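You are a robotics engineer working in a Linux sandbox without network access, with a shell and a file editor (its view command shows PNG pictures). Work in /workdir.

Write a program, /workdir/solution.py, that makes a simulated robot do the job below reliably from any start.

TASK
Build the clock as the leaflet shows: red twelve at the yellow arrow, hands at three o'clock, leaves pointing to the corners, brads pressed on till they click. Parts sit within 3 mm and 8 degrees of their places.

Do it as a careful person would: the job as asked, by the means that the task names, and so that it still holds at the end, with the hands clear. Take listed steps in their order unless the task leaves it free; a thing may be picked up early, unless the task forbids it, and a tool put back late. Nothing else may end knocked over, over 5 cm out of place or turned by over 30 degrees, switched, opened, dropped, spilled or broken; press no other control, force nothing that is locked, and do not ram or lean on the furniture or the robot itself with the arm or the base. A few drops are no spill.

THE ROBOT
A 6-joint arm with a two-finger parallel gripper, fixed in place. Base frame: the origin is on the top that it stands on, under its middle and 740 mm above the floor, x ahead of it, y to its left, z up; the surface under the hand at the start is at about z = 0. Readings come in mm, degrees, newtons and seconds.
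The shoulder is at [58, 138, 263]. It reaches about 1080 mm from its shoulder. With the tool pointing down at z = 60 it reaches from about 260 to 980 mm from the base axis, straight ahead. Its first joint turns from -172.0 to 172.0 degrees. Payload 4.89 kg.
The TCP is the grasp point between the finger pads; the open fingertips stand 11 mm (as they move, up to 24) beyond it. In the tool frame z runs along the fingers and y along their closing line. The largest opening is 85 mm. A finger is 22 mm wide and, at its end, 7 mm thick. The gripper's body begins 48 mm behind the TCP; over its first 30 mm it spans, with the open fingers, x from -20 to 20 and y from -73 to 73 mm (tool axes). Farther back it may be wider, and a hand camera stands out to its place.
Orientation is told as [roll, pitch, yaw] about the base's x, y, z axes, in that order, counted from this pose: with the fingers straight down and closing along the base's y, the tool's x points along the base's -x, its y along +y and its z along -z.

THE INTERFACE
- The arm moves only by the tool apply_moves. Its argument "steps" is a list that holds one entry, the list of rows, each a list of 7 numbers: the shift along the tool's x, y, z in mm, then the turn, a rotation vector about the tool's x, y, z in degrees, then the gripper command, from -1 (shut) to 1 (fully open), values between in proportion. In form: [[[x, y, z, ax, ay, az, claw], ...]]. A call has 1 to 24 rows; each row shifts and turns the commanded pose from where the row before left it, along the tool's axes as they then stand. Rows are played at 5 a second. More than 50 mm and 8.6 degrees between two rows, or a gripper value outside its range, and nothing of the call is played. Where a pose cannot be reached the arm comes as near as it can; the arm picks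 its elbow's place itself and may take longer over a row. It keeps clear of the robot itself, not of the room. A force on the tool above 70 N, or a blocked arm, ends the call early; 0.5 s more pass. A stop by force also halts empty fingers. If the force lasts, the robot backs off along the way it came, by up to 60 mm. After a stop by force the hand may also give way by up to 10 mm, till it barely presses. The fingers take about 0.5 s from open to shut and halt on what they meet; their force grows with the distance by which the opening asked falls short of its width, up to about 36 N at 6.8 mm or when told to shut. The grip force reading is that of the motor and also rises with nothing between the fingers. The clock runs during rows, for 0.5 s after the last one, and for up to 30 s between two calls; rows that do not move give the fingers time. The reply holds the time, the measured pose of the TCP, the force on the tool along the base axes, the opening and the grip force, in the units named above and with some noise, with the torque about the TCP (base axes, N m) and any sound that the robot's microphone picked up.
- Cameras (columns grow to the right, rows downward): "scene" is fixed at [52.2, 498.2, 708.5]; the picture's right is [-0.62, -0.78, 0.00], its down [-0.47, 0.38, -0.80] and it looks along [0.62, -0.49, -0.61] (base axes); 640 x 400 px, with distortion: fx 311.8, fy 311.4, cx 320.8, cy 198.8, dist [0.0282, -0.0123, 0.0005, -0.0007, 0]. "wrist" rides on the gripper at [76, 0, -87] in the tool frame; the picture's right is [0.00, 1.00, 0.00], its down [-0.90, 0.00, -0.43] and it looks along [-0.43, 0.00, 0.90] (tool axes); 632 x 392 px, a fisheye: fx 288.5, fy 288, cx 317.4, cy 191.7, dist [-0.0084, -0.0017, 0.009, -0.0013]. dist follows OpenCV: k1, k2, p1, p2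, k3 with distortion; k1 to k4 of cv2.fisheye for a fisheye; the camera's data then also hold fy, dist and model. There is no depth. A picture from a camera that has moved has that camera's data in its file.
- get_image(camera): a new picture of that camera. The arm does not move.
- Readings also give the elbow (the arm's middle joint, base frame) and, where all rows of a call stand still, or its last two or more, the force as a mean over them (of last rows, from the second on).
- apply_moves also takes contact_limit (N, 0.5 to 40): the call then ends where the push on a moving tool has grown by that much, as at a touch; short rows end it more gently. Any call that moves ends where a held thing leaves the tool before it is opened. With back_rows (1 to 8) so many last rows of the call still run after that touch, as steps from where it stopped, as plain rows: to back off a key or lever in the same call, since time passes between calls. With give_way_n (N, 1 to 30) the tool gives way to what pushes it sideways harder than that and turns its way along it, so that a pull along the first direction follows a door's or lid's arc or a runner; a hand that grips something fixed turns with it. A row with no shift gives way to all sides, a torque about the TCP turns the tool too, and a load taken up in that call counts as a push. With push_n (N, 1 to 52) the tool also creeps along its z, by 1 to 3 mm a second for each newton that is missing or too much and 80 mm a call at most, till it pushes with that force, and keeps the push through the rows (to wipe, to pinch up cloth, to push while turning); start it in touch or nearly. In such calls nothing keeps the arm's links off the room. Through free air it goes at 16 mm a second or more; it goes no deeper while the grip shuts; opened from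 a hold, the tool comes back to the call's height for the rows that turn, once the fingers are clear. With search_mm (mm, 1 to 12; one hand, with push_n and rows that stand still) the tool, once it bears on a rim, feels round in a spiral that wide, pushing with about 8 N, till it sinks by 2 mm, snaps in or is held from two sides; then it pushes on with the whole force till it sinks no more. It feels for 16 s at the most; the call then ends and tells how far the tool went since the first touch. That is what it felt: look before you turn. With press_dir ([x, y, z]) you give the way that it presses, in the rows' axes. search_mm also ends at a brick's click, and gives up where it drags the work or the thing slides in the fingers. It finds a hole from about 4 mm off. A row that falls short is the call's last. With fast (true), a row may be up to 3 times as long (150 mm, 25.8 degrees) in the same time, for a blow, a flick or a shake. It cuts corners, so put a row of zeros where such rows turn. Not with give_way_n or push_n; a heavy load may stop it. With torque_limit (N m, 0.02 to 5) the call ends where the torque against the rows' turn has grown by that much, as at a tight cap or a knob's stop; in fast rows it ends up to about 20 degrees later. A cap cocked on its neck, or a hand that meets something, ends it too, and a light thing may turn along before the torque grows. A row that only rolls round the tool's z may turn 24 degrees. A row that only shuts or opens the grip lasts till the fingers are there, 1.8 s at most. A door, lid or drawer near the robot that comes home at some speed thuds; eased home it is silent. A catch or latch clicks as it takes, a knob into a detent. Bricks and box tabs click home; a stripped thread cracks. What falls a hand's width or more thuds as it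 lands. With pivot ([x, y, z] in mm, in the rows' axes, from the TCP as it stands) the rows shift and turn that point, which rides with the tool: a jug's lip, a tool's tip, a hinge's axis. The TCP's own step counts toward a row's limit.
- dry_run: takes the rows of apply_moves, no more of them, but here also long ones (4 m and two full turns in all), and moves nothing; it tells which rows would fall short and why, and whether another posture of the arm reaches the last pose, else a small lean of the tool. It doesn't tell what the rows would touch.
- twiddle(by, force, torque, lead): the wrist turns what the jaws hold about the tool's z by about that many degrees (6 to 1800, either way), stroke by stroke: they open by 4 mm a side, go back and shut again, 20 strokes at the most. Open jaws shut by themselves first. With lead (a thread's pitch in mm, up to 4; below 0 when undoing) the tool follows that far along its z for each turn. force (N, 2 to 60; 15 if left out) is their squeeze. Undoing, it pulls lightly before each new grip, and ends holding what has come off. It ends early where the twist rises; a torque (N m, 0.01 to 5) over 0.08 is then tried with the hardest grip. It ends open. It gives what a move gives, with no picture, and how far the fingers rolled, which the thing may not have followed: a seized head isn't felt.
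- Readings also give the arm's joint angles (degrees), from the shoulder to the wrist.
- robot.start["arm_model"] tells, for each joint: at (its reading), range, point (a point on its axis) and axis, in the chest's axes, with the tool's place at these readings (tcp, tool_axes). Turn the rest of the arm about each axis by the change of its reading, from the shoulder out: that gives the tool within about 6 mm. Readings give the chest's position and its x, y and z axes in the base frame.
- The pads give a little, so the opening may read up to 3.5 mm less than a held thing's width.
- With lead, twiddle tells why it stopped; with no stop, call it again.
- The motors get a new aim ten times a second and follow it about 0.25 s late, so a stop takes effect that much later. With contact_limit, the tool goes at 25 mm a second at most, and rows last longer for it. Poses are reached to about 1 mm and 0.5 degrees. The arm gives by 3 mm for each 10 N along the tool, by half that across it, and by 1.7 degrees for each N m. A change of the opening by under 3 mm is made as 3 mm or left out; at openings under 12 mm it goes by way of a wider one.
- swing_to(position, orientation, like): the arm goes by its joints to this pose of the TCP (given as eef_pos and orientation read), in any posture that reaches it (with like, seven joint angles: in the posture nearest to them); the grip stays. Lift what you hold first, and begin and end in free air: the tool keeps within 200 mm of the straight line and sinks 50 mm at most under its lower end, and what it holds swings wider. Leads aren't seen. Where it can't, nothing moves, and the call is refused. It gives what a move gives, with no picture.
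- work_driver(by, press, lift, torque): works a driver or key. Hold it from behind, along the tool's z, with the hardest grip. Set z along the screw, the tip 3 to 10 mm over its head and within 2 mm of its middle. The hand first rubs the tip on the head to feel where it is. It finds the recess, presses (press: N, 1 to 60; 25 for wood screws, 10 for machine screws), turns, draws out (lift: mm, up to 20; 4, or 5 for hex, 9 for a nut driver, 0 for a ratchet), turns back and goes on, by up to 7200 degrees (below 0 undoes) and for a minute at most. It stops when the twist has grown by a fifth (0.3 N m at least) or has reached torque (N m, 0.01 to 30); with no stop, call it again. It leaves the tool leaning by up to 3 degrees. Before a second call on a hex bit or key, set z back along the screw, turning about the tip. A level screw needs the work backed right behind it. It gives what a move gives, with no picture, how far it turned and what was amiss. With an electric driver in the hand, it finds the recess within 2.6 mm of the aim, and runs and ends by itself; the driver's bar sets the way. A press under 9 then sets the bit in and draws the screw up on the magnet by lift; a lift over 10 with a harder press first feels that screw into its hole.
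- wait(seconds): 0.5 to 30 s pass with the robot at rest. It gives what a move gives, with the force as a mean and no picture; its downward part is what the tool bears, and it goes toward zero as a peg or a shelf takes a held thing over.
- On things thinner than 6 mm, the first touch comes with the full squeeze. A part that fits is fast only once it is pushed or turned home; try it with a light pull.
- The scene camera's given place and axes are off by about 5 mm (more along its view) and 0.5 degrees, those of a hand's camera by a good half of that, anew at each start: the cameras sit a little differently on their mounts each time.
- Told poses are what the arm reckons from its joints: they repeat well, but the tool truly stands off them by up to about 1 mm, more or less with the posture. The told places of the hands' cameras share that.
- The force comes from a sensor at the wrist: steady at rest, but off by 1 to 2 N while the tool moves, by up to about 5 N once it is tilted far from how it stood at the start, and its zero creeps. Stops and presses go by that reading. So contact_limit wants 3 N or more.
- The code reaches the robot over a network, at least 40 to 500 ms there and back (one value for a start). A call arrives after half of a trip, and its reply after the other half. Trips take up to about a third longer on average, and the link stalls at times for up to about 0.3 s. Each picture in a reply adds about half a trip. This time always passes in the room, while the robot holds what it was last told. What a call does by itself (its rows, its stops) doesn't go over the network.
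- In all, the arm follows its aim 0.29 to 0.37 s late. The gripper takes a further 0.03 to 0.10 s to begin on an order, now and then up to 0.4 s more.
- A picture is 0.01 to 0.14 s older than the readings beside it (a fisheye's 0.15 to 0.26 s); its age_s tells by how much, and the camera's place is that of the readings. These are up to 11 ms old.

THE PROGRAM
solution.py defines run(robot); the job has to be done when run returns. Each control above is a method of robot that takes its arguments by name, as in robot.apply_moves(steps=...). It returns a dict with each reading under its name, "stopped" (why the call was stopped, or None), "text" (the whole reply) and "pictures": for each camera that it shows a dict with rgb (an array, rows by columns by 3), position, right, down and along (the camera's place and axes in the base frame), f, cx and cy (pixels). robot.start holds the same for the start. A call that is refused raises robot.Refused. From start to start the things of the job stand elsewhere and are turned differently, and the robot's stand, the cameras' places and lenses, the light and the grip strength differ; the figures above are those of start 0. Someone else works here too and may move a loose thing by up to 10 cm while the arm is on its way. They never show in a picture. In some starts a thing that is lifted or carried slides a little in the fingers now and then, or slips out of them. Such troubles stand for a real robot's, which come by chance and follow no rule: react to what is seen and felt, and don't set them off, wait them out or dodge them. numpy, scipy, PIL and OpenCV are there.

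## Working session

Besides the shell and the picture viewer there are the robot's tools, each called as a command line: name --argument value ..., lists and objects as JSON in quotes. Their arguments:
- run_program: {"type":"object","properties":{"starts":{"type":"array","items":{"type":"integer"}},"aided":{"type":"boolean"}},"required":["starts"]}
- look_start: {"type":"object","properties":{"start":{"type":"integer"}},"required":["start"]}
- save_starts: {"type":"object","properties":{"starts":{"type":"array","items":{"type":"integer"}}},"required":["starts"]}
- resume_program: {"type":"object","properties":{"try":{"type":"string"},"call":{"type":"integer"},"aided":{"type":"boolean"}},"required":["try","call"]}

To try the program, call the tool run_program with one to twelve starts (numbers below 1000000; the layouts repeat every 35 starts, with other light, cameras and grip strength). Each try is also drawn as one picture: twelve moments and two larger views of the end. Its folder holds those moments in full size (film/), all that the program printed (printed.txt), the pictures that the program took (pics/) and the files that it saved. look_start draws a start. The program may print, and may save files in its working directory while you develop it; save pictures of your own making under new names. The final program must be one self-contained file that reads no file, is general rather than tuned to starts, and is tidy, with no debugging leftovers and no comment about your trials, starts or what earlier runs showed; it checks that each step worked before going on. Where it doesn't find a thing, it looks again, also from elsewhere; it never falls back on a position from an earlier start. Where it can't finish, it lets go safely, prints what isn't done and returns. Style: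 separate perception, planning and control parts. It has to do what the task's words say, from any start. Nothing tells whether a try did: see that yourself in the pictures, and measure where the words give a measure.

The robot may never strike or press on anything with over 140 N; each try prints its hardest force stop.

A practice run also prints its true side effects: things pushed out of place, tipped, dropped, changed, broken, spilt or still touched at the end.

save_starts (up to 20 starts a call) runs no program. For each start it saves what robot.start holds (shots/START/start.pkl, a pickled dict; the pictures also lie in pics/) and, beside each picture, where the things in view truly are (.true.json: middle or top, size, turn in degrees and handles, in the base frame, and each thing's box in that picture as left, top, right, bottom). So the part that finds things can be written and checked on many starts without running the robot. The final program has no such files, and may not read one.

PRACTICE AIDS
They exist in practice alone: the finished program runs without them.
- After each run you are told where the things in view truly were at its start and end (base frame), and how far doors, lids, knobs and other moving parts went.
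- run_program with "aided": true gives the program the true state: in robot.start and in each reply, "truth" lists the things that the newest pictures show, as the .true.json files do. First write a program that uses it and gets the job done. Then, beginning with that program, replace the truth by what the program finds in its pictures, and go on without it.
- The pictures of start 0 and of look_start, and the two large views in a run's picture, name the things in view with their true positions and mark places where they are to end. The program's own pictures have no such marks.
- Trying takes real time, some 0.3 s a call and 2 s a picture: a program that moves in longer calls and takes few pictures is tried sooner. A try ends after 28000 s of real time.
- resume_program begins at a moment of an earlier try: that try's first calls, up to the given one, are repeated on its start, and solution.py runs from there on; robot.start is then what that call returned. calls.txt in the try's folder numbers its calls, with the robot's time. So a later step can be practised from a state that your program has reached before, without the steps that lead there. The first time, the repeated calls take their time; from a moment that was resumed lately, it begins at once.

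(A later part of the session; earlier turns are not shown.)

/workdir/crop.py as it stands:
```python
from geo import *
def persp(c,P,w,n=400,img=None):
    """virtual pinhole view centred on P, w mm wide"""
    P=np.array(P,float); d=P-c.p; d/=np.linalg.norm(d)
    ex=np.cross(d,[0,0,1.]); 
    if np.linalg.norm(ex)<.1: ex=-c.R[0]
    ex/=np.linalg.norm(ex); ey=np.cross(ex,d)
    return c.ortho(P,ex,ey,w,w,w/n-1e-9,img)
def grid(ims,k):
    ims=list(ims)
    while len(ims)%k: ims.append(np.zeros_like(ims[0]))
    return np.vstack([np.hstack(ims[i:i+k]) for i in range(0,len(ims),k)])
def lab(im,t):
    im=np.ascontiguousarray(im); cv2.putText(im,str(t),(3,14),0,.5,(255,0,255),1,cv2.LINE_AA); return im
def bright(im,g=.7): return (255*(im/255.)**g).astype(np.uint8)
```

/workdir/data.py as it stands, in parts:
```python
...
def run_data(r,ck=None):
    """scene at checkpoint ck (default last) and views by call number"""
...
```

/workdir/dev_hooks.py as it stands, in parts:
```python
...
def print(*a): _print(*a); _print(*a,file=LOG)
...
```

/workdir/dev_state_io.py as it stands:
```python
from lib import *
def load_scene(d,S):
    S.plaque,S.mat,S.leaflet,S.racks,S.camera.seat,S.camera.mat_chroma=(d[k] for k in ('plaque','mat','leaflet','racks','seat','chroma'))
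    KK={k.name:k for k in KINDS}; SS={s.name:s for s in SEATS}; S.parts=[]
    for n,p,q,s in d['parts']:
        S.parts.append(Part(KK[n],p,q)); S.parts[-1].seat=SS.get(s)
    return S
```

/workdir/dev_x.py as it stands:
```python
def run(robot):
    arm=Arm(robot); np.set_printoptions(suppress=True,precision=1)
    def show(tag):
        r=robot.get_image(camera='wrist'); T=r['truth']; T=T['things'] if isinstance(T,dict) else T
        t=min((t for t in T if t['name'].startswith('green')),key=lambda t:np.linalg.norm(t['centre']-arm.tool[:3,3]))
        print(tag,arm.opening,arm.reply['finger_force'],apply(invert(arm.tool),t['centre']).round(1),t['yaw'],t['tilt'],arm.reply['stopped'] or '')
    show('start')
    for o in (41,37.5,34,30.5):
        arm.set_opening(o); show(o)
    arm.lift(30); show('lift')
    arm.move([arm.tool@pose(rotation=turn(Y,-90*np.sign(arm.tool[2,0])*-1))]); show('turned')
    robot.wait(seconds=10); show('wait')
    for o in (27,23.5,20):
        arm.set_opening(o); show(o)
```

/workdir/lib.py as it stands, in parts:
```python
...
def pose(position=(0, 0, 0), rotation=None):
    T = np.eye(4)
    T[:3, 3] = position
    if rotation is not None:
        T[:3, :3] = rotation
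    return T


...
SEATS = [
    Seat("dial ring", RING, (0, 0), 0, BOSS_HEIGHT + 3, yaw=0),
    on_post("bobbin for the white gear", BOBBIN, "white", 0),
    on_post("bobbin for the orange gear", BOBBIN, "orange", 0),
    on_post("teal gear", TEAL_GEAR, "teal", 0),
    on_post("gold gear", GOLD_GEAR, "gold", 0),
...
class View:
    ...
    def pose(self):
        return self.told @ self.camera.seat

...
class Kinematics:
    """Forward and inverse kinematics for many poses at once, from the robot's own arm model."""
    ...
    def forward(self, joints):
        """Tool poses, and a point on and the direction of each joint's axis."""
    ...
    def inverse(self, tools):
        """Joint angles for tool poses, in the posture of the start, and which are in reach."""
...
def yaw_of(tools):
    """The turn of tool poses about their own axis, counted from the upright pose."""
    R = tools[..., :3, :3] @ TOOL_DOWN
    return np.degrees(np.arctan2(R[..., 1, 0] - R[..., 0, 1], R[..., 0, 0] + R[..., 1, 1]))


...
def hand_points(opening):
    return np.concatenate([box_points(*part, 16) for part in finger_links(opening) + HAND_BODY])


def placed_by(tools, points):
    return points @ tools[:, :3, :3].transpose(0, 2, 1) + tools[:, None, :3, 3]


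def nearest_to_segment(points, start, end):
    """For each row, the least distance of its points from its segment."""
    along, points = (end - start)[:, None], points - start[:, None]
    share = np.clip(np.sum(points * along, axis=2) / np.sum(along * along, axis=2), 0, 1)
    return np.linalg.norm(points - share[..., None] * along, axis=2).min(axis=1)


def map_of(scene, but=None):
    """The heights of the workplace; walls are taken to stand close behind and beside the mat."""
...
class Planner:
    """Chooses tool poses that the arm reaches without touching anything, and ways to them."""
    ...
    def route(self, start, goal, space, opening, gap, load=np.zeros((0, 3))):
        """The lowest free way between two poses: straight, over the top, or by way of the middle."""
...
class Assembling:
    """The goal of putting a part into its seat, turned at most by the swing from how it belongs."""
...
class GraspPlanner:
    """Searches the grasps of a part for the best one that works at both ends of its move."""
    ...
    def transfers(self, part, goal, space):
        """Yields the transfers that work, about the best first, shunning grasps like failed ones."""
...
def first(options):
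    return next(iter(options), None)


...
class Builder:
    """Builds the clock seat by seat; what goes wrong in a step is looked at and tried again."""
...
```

```bash
cd /workdir && cat src/d_sight.py
```

```text
# ======================================================================================
# Perception: pictures of the hand camera, and fitting shapes to them.
# ======================================================================================

class Camera:
    """What has been learnt about the hand camera: its true seat and how it renders the mat."""

    def __init__(self):
        self.seat = np.eye(4)
        self.mat_chroma = np.zeros(2, np.float32)


class View:
    """One picture, with the tool's pose and opening when it was taken."""

    def __init__(self, camera, picture, tool, opening):
        axes = np.array([picture["right"], picture["down"], picture["along"]], float).T
        self.told = pose(picture["position"], Rotation.from_matrix(axes).as_matrix())
        self.camera, self.tool, self.opening, self.rgb = camera, tool, opening, picture["rgb"]
        self.focal = np.array([picture["f"], picture["fy"]])
        self.centre = np.array([picture["cx"], picture["cy"]])
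        self.distortion = np.array(picture["dist"])
        self.fingers = apply(tool, hand_triangles(opening))
        self.forget()

    def forget(self):
        """Drops what was worked out from the picture."""
        self._layers = {}

    @property
    def pose(self):
        return self.told @ self.camera.seat

    @property
    def eye(self):
        return self.pose[:3, 3]

    def lens(self, points):
        """The pixels of points that are given in the camera's axes."""
        radius = np.hypot(points[..., 0], points[..., 1]) + 1e-9
        off_axis = np.arctan2(radius, points[..., 2])
        bent = off_axis * np.polyval([*self.distortion[::-1], 1], off_axis ** 2)
        return points[..., :2] * (bent / radius)[..., None] * self.focal + self.centre

    def project(self, points):
        return self.lens(apply(invert(self.pose), points))

    def in_frame(self, pixels):
        size = np.array(self.rgb.shape[1::-1])
        return (((pixels > 3) & (pixels < size - 4)).all(axis=-1)
                & (np.linalg.norm(pixels - self.centre, axis=-1) < 0.485 * size[0]))

    def shows(self, points):
        points = np.atleast_2d(points)
        return self.in_frame(self.project(points)) & ~hidden_behind(self.fingers, self.eye, points)

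    def layer(self, name):
        """The picture as "contrast", "chroma", "open" (not covered by the hand) or a colour."""
        if name not in self._layers:
            make = {"contrast": self._contrast, "chroma": self._chroma, "open": self._open}
            self._layers[name] = make[name]() if name in make else self._likeness(*COLOURS[name])
        return self._layers[name]

    def _contrast(self):
        red, green, blue = np.moveaxis(self.rgb.astype(np.float32), 2, 0)
        return np.dstack([blurred((red + green + blue) / 3, 0.5), blurred(red - green, 0.8),
                          blurred((red + green) / 2 - blue, 0.8)])

    def _chroma(self):
        red, green, blue = np.moveaxis(np.log(blurred(self.rgb.astype(np.float32), 0.8) + 6), 2, 0)
        lightness = (red + green + blue) / 3
        usual = np.percentile(lightness[:len(lightness) * 2 // 3:4, ::4], 60)
        return np.dstack([red - green, green - blue, lightness - usual])

    def _open(self):
        rows, columns = np.indices(self.rgb.shape[:2])
        mask = self.in_frame(np.dstack([columns, rows])).astype(np.float32)
        for part in hand_boxes(self.opening):
            outline = self.project(apply(self.tool, box_points(*part, 8)))
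            cv2.fillConvexPoly(mask, cv2.convexHull(outline.round().astype(np.int32)), 0)
        return mask

    def _likeness(self, chroma, along, across, lightness):
        layer, hue = self.layer("chroma"), unit(chroma).astype(np.float32)
        off = layer[..., :2] - self.camera.mat_chroma - np.float32(chroma)
        spread = (off @ hue / along) ** 2 + (off @ (hue[::-1] * np.float32((1, -1))) / across) ** 2
        inside = np.minimum(layer[..., 2] - lightness[0], lightness[1] - layer[..., 2])
        return np.clip(0.5 + inside / 0.4, 0, 1) / (1 + spread ** 3)


def blurred(image, sigma):
    return cv2.GaussianBlur(image, (0, 0), sigma)


def sampled(image, pixels, smooth=cv2.INTER_LINEAR):
    """The image at a 2-d array of pixels."""
    return cv2.remap(image, pixels.astype(np.float32), None, smooth,
                     borderMode=cv2.BORDER_REPLICATE)


def edge_profiles(shape, colours, view, placed, screens, reach):
    """Looks across each visible edge of a shape, placed in the camera's axes, for a contrast.

    Gives the edge points, their pixels, normals and weights, and for each of them the offsets
    and strengths of the contrasts found, or None if nothing of the shape shows."""
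    index, contour = shape.visible_edges(np.linalg.inv(placed)[:3, 3])
    pixels = view.lens(apply(placed, shape.points[index]))
    seen = view.in_frame(pixels) & ~hidden_behind(
        np.concatenate([view.fingers, *screens]), view.eye,
        apply(view.pose @ placed, shape.points[index]))
    if not seen.any():
        return None
    index, contour, pixels = index[seen], contour[seen], pixels[seen]
    points = shape.points[index]
    along, inward = (10 * (view.lens(apply(placed, points + 0.1 * direction[index])) - pixels)
                     for direction in (shape.tangents, shape.inward))
    weights = np.minimum(np.linalg.norm(along, axis=1) * shape.lengths[index] / 3, 1)
    along = unit(along)
    normals = along[:, ::-1] * (1, -1)
    normals *= np.where(np.sum(normals * inward, axis=1) > 0, -1, 1)[:, None]
    offsets = np.arange(-np.ceil(reach) - 2, np.ceil(reach) + 2.1, 0.5)
    lines = pixels[:, None] + offsets[:, None] * normals[:, None]
    profile = sum(sampled(view.layer("contrast"), lines + k * along[:, None], cv2.INTER_CUBIC)
                  for k in (-1, 0, 1)) / 3
    slope = np.linalg.norm(profile[:, 4:-2] - profile[:, 2:-4], axis=2)
    before, here, after = slope[:, :-2], slope[:, 1:-1], slope[:, 2:]
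    peak = (here > before) & (here >= after)
    exact = offsets[4:-4] + 0.25 * peak * (before - after) / np.minimum(before - 2 * here + after, -1e-6)
    strength = peak * (here ** 2 / (here ** 2 + 3.0 ** 2)) ** 2
    for colour in set(colours):
        own = (np.array(colours) == colour)[shape.piece[index]]
        if own.any():
            likeness = sampled(view.layer(colour), lines[own])
            inside, outside = likeness[:, :-8], likeness[:, 8:] * (colour != "wood")
            strength[own] *= np.where(contour[own, None], (0.15 + 0.85 * inside) * (1 - 0.6 * outside),
                                      0.1 + 0.6 * np.maximum(inside, outside))
    return points, pixels, normals, weights, exact, strength


def align(shape, views, place, freedom, widths, colours=(), screens=()):
    """Fits a shape's edges to the pictures; gives the best parameters and a score up to 1.

    place(parameters, view) is the shape's pose in the camera's axes, freedom tells how far
    each parameter may be from zero, and widths (mm) how far from each edge to look, by rounds."""
    freedom = np.asarray(freedom, float)
    free, values, score = np.flatnonzero(freedom), np.zeros(len(freedom)), 0.0
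    for width in widths:
        found = []
        for view in views:
            placed = place(values, view)
            spread = np.hypot(0.7, width * view.focal[0] / np.linalg.norm(placed[:3, 3]))
            profiles = edge_profiles(shape, colours, view, placed, screens, 2.5 * spread)
            if profiles is not None:
                points, pixels, normals, weights, offsets, strength = profiles
                moved = [view.lens(apply(place(values + step, view), points)) - pixels
                         for step in 1e-3 * np.eye(len(values))[free]]
                slopes = 1e3 * np.sum(np.array(moved) * normals, axis=2).T
                found.append((slopes / spread, weights, offsets / spread, strength))
        if not found:
            return values, 0.0
        change = np.zeros(len(free))
        for _ in range(5):
            normal = np.diag(freedom[free] ** -2)
            pull, support = -normal @ values[free], 0.0
            for slopes, weights, offsets, strength in found:
                votes = strength * np.exp(-0.5 * (offsets - (slopes @ change)[:, None]) ** 2)
                total = votes.sum(axis=1)
                trust = weights / (total + 0.2)
                normal = normal + slopes.T @ (slopes * (trust * total)[:, None])
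                pull = pull + slopes.T @ (trust * np.sum(votes * offsets, axis=1))
                support += weights @ votes.max(axis=1)
            change = np.linalg.solve(normal, pull)
        values[free] += change
        score = support / (sum(entry[1].sum() for entry in found) + 2)
    return values, score


def refine(kind, views, guess, freedom, reach=2.5, screens=(), frame=None, squash=np.eye(4)):
    """The pose of a part near the guess, and its score.

    freedom (mm and degrees) is along and about the axes of the frame, or else about the base's
    axes through the part's middle. squash is how the jaws deform the part."""
    frame = pose(apply(guess, kind.middle)) if frame is None else frame
    within = invert(frame) @ guess

    def moved(values):
        return frame @ nudged(np.eye(4), values) @ within

    widths = [w for w in (4, 2.5, 1.6, 1.0, 0.6) if kind.slack < w <= reach] + [kind.slack] * 2
    values, score = align(kind.shape, views,
                          lambda values, view: invert(view.pose) @ squash @ moved(values),
                          freedom, widths, kind.colours, screens)
    placed = moved(values)
    if kind.is_round:
        placed[:3, :3] = turn_onto(guess[:3, 2], placed[:3, 2]) @ guess[:3, :3]
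    return placed, score


def stem_end(view, placed):
    """Where the end of a part's stem shows, at the expected distance, and how well it matches."""
    cell, end = 0.2, apply(placed, -STEM * Z)
    sight = unit(end - view.eye)
    right = unit(np.cross(sight, placed[:3, 2]))
    axes, window, anchor = np.array([right, np.cross(sight, right)]), (9, 8), np.array([5, 3.6])
    grid = np.dstack(np.meshgrid(*(np.arange(-half, half + cell / 2, cell) for half in window)))
    rgb = sampled(view.rgb.astype(np.float32), view.project(end + grid @ axes), cv2.INTER_CUBIC)
    green = np.maximum(rgb @ np.float32((-2, 3, -1)), -45)    # brass and grey look alike in this
    outline = ((apply(placed, stem().reshape(-1, 3)) - end) @ axes.T + anchor) / cell
    template = cv2.fillConvexPoly(np.zeros((37, 51), np.float32),
                                  cv2.convexHull((16 * outline).astype(np.int32)), 1, shift=4)
    _, score, _, at = cv2.minMaxLoc(
        cv2.matchTemplate(green, blurred(template, 2.5), cv2.TM_CCOEFF_NORMED))
    return end + (np.array(at) * cell + anchor - window) @ axes, score


def overlap(kind, views, placed):
    """How well the colours of a part in this pose cover those in the pictures, from 0 to 1."""
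    colours = sorted(set(kind.colours) - {"mirror"})
    paint = np.array([1 + (colours + ["mirror"]).index(colour) for colour in kind.colours])[kind.shape.owner]
    triangles = apply(placed, kind.shape.triangles)
    common, either = np.zeros(len(colours)), np.full(len(colours), 30.0)
    for view in views:
        middle = apply(placed, kind.middle)
        half = int(1.35 * kind.radius * view.focal[0] / np.linalg.norm(middle - view.eye))
        corner = view.project(middle).round() - half
        corners = (16 * (view.project(triangles) - corner)).astype(np.int32)
        canvas = np.zeros((2 * half + 1,) * 2, np.uint8)
        for k in np.argsort(-np.linalg.norm(triangles.mean(axis=1) - view.eye, axis=1)):
            cv2.fillConvexPoly(canvas, corners[k], int(paint[k]), shift=4)
        pixels = corner + np.dstack(np.indices(canvas.shape)[::-1])
        near = ndimage.distance_transform_edt(canvas == 0) < 8 * half / kind.radius
        counted = near * (canvas <= len(colours)) * sampled(view.layer("open"), pixels)
        for k, colour in enumerate(colours):
            drawn, seen = counted * (canvas == k + 1), counted * sampled(view.layer(colour), pixels)
            common[k] += np.minimum(drawn, seen).sum()
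            either[k] += np.maximum(drawn, seen).sum()
    weights = np.sqrt(either)
    return weights @ (common / either) / weights.sum()


def edge_field(contrast, sigma):
    """Edge directions as doubled angles, so that the two ways across an edge count alike."""
    dy, dx = np.gradient(contrast, axis=(0, 1))
    xx, yy, xy = (np.sum(a * b, axis=2) for a, b in ((dx, dx), (dy, dy), (dx, dy)))
    field = np.dstack([xx - yy, 2 * xy]) / (xx + yy + 3.0 ** 2)[..., None]
    return blurred(field, sigma) * sigma * 1.2


def fields_at(view, pixels, colours, sigma):
    """Edge directions and the slopes of the colours, two channels each, on a grid of pixels."""
    fields = [edge_field(sampled(view.layer("contrast"), pixels), sigma)]
    for colour in colours:
        dy, dx = np.gradient(blurred(sampled(view.layer(colour), pixels), 1.3 * sigma))
        fields.append(-3.2 * sigma * np.dstack([dx, dy]))
    return np.dstack(fields) * sampled(view.layer("open"), pixels)[..., None]


def edge_channels(along, inward, contour):
    """What edges that run in these directions give in the channels of fields_at."""
    normals = unit(along[:, 1::-1] * (1, -1))
    normals *= np.where(np.sum(normals * inward[:, :2], axis=1) > 0, -1, 1)[:, None]
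    return np.stack([normals[:, 0] ** 2 - normals[:, 1] ** 2, 2 * normals.prod(axis=1),
                     normals[:, 0] * contour, normals[:, 1] * contour])


def match_table(kind, view, centre, rotations, reach):
    """How well the part, in each rotation, matches a picture when shifted across the sight.

    Gives the table (rotation, row, column) and the matrix that turns a shift into a cell."""
    cell, stride = 0.75 * max(1, kind.radius / 40), 2
    sight = centre - view.eye
    frame = turn_onto(Z, sight)
    shifts = int(reach / cell / stride) + 1
    inner = int(1.15 * kind.radius / cell) + 2
    ticks = np.arange(-inner - shifts * stride, inner + shifts * stride + 1) * cell
    pixels = view.project(centre + np.dstack(np.meshgrid(ticks, ticks)) @ frame[:, :2].T)
    colours = sorted(set(kind.colours))
    fields = fields_at(view, pixels, colours, (1.0 + kind.slack) / 0.75)
    side = 2 * inner + 1
    windows = np.lib.stride_tricks.sliding_window_view(fields, (side, side), axis=(0, 1))
    windows = windows[::stride, ::stride]

    shape = kind.shape
    outlines = [shape.edges_from(-sight @ rotation) for rotation in rotations]
    owner = np.concatenate([np.full(len(index), k) for k, (index, _) in enumerate(outlines)])
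    index, contour = (np.concatenate(column) for column in zip(*outlines))
    turned = (frame.T @ rotations)[owner]
    points, along, inward = (np.einsum("nij,nj->ni", turned, v[index]) for v in (
        shape.points - kind.middle, shape.tangents, shape.inward))
    depth = np.linalg.norm(sight)
    spots = np.clip((points[:, :2] * depth / (depth + points[:, 2:]) / cell).round() + inner,
                    0, side - 1).astype(int)
    weights = np.linalg.norm(along[:, :2], axis=1) * shape.lengths[index] * np.where(contour, 1, 0.5)
    weights /= np.bincount(owner, weights)[owner]
    first = 2 + 2 * np.array([colours.index(c) for c in kind.colours])[shape.piece[index]]
    channels = np.stack([0 * first, 0 * first + 1, first, first + 1])
    values = weights * edge_channels(along, inward, contour)
    used, columns = np.unique((channels * side + spots[:, 1]) * side + spots[:, 0], return_inverse=True)
    templates = sparse.csr_matrix((values.ravel(), (np.tile(owner, 4), columns.ravel())),
                                  (len(rotations), len(used)), np.float32)
    seen = windows[(slice(None), slice(None), *np.unravel_index(used, windows.shape[2:]))]
    table = templates @ np.ascontiguousarray(seen.reshape(-1, len(used)).T)
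    return table.reshape(-1, *windows.shape[:2]), frame[:, :2] / (cell * stride)


def search(kind, views, centre, reach, rotations, floors, count):
    """The likeliest poses of a part within reach of the centre, with its foot between the floors."""
    ticks = np.arange(-reach, reach + 0.1, 1.5)
    depths = -np.min((kind.corners - kind.middle) @ rotations[:, 2].T, axis=0)
    heights = np.arange(floors[0] + depths.min() - 1, floors[1] + depths.max() + 1.1, 2.0)
    centre = np.array([*centre[:2], heights.mean()])
    level = np.stack(np.meshgrid(ticks, ticks, [0]), axis=-1).reshape(-1, 3)
    offsets = level + (heights - centre[2])[:, None, None] * Z
    lookups = []
    for view in views:
        sight = centre - view.eye
        flat = offsets / (1 + offsets @ sight / (sight @ sight))[..., None]
        widest = np.abs(flat @ turn_onto(Z, sight)[:, :2]).max()
        table, to_cell = match_table(kind, view, centre, rotations, widest)
        cells = (flat @ to_cell).round().astype(int) + table.shape[1] // 2
        lookups.append((table.reshape(len(table), -1), cells @ (1, table.shape[1])))
    scores, places = np.full(len(rotations), -9.0), np.zeros((len(rotations), 3))
    for k, height in enumerate(heights):
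        total = sum(table[:, cells[k]] for table, cells in lookups)
        foot = height - depths
        better = (foot > floors[0] - 2) & (foot < floors[1] + 2) & (total.max(axis=1) > scores)
        scores[better] = total.max(axis=1)[better]
        places[better] = centre + offsets[k, total.argmax(axis=1)[better]]
    poses = []
    for k in np.argsort(-scores):
        T = pose(places[k], rotations[k]) @ pose(-kind.middle)
        if all(misturn(kind, T, other) > 28 for other in poses):
            poses.append(T)
            if len(poses) == count:
                break
    return poses


def misturn(kind, A, B):
    """The angle between two poses of a part, as far as it shows in the part's outline."""
    if kind.is_round:
        return angle(A[:3, 2], B[:3, 2])
    return np.linalg.norm(turn_between(A, B))


def all_rotations(kind):
    """Rotations that cover every way in which the part can lie, the upright ones first."""
    spins = [np.eye(3)] if kind.is_round else [turn(Z, a) for a in range(0, 360, 18)]
    axes = [Z, -Z, *sphere_directions(220 if kind.is_round else 110)]
    return np.array([turn_onto(Z, axis) @ spin for axis in axes for spin in spins])


class Plan:
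    """A level grid on which pictures are laid out as seen from above."""

    def __init__(self, centre, reach, cell, height):
        ticks = np.arange(-reach, reach + cell / 2, cell)
        x, y = np.meshgrid(centre[0] + ticks, centre[1] + ticks)
        self.cell, self.points = cell, np.dstack([x, y, np.full_like(x, height)])

    def fields(self, view, colours, sigma):
        return fields_at(view, view.project(self.points), colours, sigma)

    def mosaic(self, views, colours, sigma):
        covers = sum(sampled(view.layer("open"), view.project(self.points)) for view in views)
        return sum(self.fields(view, colours, sigma) for view in views) / (covers[..., None] + 0.3)

    def template(self, shape, yaws, middle=(0, 0, 0)):
        """A shape's edges from above, averaged over the yaws, in the channels of fields_at."""
        index, contour = shape.visible_edges(middle + 1e4 * Z)
        half = int(np.linalg.norm((shape.points - middle)[:, :2], axis=1).max() / self.cell) + 1
        template = np.zeros((2 * half + 1, 2 * half + 1, 4), np.float32)
        for yaw in yaws:
            points, along, inward = (v[index] @ turn(Z, yaw).T for v in (
                shape.points - middle, shape.tangents, shape.inward))
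            weights = np.linalg.norm(along[:, :2], axis=1) * shape.lengths[index]
            column, row = (points[:, :2] / self.cell).round().astype(int).T + half
            np.add.at(template, (row, column),
                      (edge_channels(along, inward, contour) * weights / weights.sum()).T)
        return template / len(yaws)

    @staticmethod
    def match(fields, template):
        return sum(cv2.filter2D(fields[..., k], -1, template[..., k], borderType=cv2.BORDER_CONSTANT)
                   for k in range(fields.shape[2]))

    def best_places(self, fields, shape, yaws, count):
        """The level poses in which the shape matches the fields best."""
        places = []
        for yaw in yaws:
            _, score, _, (column, row) = cv2.minMaxLoc(self.match(fields, self.template(shape, [yaw])))
            places.append((score, pose(self.points[row, column], turn(Z, yaw))))
        return [T for _, T in sorted(places, key=lambda place: -place[0])[:count]]

    def peaks(self, scores, spacing, least):
        size = int(spacing / self.cell) * 2 + 1
        top = (scores == cv2.dilate(scores, np.ones((size, size), np.uint8))) & (scores > least)
        return scores[top], self.points[top]


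def settle(shape, views, guess, freedom, widths, colours=(), screens=()):
    """The pose of a piece of the workplace near the guess, and its score."""
    values, score = align(shape, views, lambda values, view: invert(view.pose) @ nudged(guess, values),
                          freedom, widths, colours, screens)
    return nudged(guess, values), score
```

```bash
cd /workdir && ls runs/031_start0 | head; cat > t_r.py <<'E'
from data import *
import lib; lib.note=lambda *a:None
S,V=run_data('031_start0',442); P=Planner(Kinematics(V.C[442]['start'])); G=GraspPlanner(P)
start=V[441].tool; print(start[:3,3],yaw_of(start),start[:3,2])
seat=SEATS[17]; part=[p for p in S.parts if p.kind is seat.kind and p.seat is None][0]
t=first(G.transfers(part,Assembling(seat,S.plaque),map_of(S,part)))
goal=part.pose@t.grasp@Builder.BACK; print(goal[:3,3],yaw_of(goal),goal[:3,2])
way=P.route(start,goal,map_of(S),46,12)
joints,good=P.kinematics.inverse(way); _,points,axes=P.kinematics.forward(joints)
hand=placed_by(way,hand_points(46))
wrist=np.stack([way[:,:3,3]-l*way[:,:3,2] for l in (170,205,245,280)]+[points[:,4]],axis=1)
elbow=points[:,2]+131*axes[:,1]
for k in range(len(way)):
    print(way[k,:3,3],round(yaw_of(way[k])),joints[k].round(), [nearest_to_segment(x[k:k+1],a[k:k+1],b[k:k+1]).round() for x in (hand,wrist) for a,b in ((points[:,0],points[:,1]),(points[:,1],elbow),(points[:,2],points[:,3]))])
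print(points[0],axes[0])
E
OMP_NUM_THREADS=1 python3 t_r.py; grep -n "#44[4-9]\|#45" runs/031_start0/log.txt | cut -c1-150
```

```text
calls.txt
ck.pkl
film
film.png
log.txt
pics
printed.txt
solution.py
[378.3  56.1  90.3] -60.22162077052641 [ 0.2  -0.36 -0.91]
[ 441.88 -240.54   71.55] 0.35474316129731565 [ 0.31  0.   -0.95]
[384.66  26.44  88.43] -54 [ -6.  15. 157. 187. 107.  46.] [array([227.]), array([228.]), array([122.]), array([164.]), array([152.]), array([127.])]
[391.02  -3.23  86.55] -48 [-15.  16. 158. 192. 103.  32.] [array([218.]), array([218.]), array([128.]), array([156.]), array([144.]), array([127.])]
[397.37 -32.89  84.68] -42 [-23.  17. 159. 194.  98.  18.] [array([211.]), array([212.]), array([127.]), array([153.]), array([141.]), array([127.])]
[403.73 -62.56  82.8 ] -36 [-30.  17. 159. 195.  94.   5.] [array([214.]), array([215.]), array([128.]), array([156.]), array([144.]), array([127.])]
[410.09 -92.22  80.93] -30 [-37.  17. 157. 193.  89.  -7.] [array([221.]), array([221.]), array([132.]), array([164.]), array([151.]), array([127.])]
[ 416.45 -121.88   79.05] -24 [-43.  17. 155. 190.  86. -18.] [array([231.]), array([231.]), array([139.]), array([177.]), array([163.]), array([127.])]
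[ 422.8  -151.55   77.18] -18 [-48.  18. 153. 186.  82. -29.] [array([249.]), array([250.]), array([147.]), array([195.]), array([180.]), array([127.])]
[ 429.16 -181.21   75.3 ] -12 [-52.  19. 150. 182.  79. -39.] [array([273.]), array([275.]), array([152.]), array([217.]), array([199.]), array([127.])]
[ 435.52 -210.88   73.43] -6 [-55.  20. 146. 177.  77. -48.] [array([301.]), array([297.]), array([157.]), array([242.]), array([220.]), array([127.])]
[ 441.88 -240.54   71.55] 0 [-58.  21. 142. 172.  75. -57.] [array([327.]), array([320.]), array([161.]), array([269.]), array([242.]), array([127.])]
[[ 60.2    0.   262.8 ]
 [ 75.08 137.21 262.8 ]
 [169.92  -4.83 673.48]
 [222.79 -10.63 285.09]
 [236.5  115.64 285.09]
 [353.98  72.7  219.23]] [[ 0.    0.    1.  ]
 [ 0.11  0.99  0.  ]
 [ 0.11  0.99 -0.  ]
 [-0.11 -0.99  0.  ]
 [-0.96  0.1  -0.26]
 [ 0.22 -0.33 -0.92]]
295:   #444  [395.3, -20.8, 86.4] F [0.4, 0.0, 0.0] op 46.3 0.0 {'out of reach, approached as far as the arm can': "row 3 (row 3: the arm would meet t
298:   #445  [395.5, -21.9, 85.4] F [-0.1, 0.8, -0.5] op 46.3 0.0 {'out of reach, approached as far as the arm can': "row 1 (row 1: the arm would meet
301:   #446  [395.5, -21.9, 85.4] F [-0.4, 0.3, -0.6] op 46.3 0.0 {'out of reach, approached as far as the arm can': "row 2 (row 2: the arm would meet
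304:   #447  [395.5, -21.9, 85.4] F [0.2, 0.5, -0.8] op 46.3 0.1 {'out of reach, approached as far as the arm can': "row 2 (row 2: the arm would meet 
```

```bash
cd /workdir && grep -rhn "dry_run" dev_x.py old* 2>/dev/null | head -5; grep -rl "dry_run" runs/*/calls.txt | head; grep -rh "fall short\|would" runs/*/printed.txt runs/*/log.txt 2>/dev/null | grep -v "out of reach" | cut -c1-400 | head -8; cat t_b.py; cat ed.py; cat miss.py
```

```text
runs/010_start41/calls.txt
runs/011_start5/calls.txt
runs/025_start1/calls.txt
{'stopped': None, 'text': "would fall short: row 1 (row 1: the arm would meet the robot's body; short by 41.0 mm and 0.0 degrees; no clear posture reaches the last pose from here; it does with the tool turned by [0.0, 15.0, 0.0] degrees about the base axes)", 'would fall short': "row 1 (row 1: the arm would meet the robot's body; short by 41.0 mm and 0.0 degrees; no clear posture reaches the last 
{'stopped': None, 'text': "would fall short: row 1, 2, 3, 4, 5 (row 1: the arm would meet the robot's body; short by 37.0 mm and 0.0 degrees; another posture of the arm reaches the last pose)", 'would fall short': "row 1, 2, 3, 4, 5 (row 1: the arm would meet the robot's body; short by 37.0 mm and 0.0 degrees; another posture of the arm reaches the last pose)"}
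would fall short: row 3 (row 3: the arm would meet the robot's body; short by 36.0 mm and 8.0 degrees; no clear posture reaches the last pose from here; it does with the tool turned by [7.0, 10.0, 9.0] degrees about the base axes)
would fall short: row 2, 3 (row 2: the arm would meet the robot's body; short by 32.0 mm and 8.0 degrees; no clear posture reaches the last pose from here)
import lib; lib.note=lambda *a:None
from data import *
import time,sys
def planner(V): return Planner(Kinematics(V.C[max(V.C)]['start']))
for r in ('031_start7','031_start8','031_start9'):
    S,V=run_data(r); P=planner(V); G=GraspPlanner(P)
    part=[p for p in S.parts if p.kind is SPRIG and p.seat is None][0]; space=map_of(S,part)
    grasps,widths,costs=grasps_of(SPRIG); print(r,len(grasps),'gap',S.gap_under(SPRIG,part.pose))
    tools=part.pose@grasps; tc=tilt_costs(tools)
    for w in sorted(set(widths)):
        m=(widths==w)&np.isfinite(tc)
        if not m.any(): print('  w',round(w,1),'none by tilt', np.degrees(np.arcsin(np.abs(tools[widths==w][:,2,1]))).min()); continue
        gaps,c=G.rate_takes(tools[m].astype(float),w,space); ok=np.isfinite(c)
        wk=G.workable(tools[m][ok].astype(float),space,w+8) if ok.any() else np.zeros(0)
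        print('  w',round(w,1),m.sum(),'fit',ok.sum(),'workable',wk.sum(),'roll',np.degrees(np.arcsin(np.abs(tools[m][:,2,1]))).min().round(), space.clearance(tools[m].astype(float),pad_points(w,2.5),0).max().round(1))
    t=time.time(); print('  shoves',len(list(G.shoves(part,map_of(S),space))),time.time()-t)
def sub(f,a,b):
    f='src/'+f if not f.startswith(('src/','dev')) else f
    s=open(f).read(); assert s.count(a)==1,(f,s.count(a),a); open(f,'w').write(s.replace(a,b))
def between(f,a,b,new):
    f='src/'+f if not f.startswith(('src/','dev')) else f
    s=open(f).read(); i=s.index(a); j=s.index(b,i) if b else len(s); open(f,'w').write(s[:i]+new+s[j:])
import sys,re
# print the context of every lowering that did not engage at once
for r in sys.argv[1:]:
    L=open(f'runs/{r}/log.txt').read().split('\n'); name=''; last={}; out=[]; good=0
    for i,l in enumerate(L):
        w=l.split()
        if l.startswith('=='): name=' '.join(w[2:-2])
        if len(w)>2 and w[1] in('plaque','after','stem','above'): last[w[1]]=re.sub(r'\s+',' ',' '.join(w[2:])).replace('[ ','[')
        if len(w)>2 and w[1]=='above':
            hs=[]; j=i+1
            while ' height ' in L[j] or L[j].strip().startswith('#'):
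                if ' height ' in L[j]: hs.append(L[j].split()[2]); low=float(L[j].split()[3])
                j+=1
            if float(hs[-1])>max(low+2,7) or len(hs)>1: print(r[4:],w[0],name[:12],'h',*hs,'| plq',last['plaque'],'|',last['after'],'|',last.get('stem',''),'| ab',last['above'])
            else: good+=1
            last.pop('stem',0)
    print(r,'clean',good)
```

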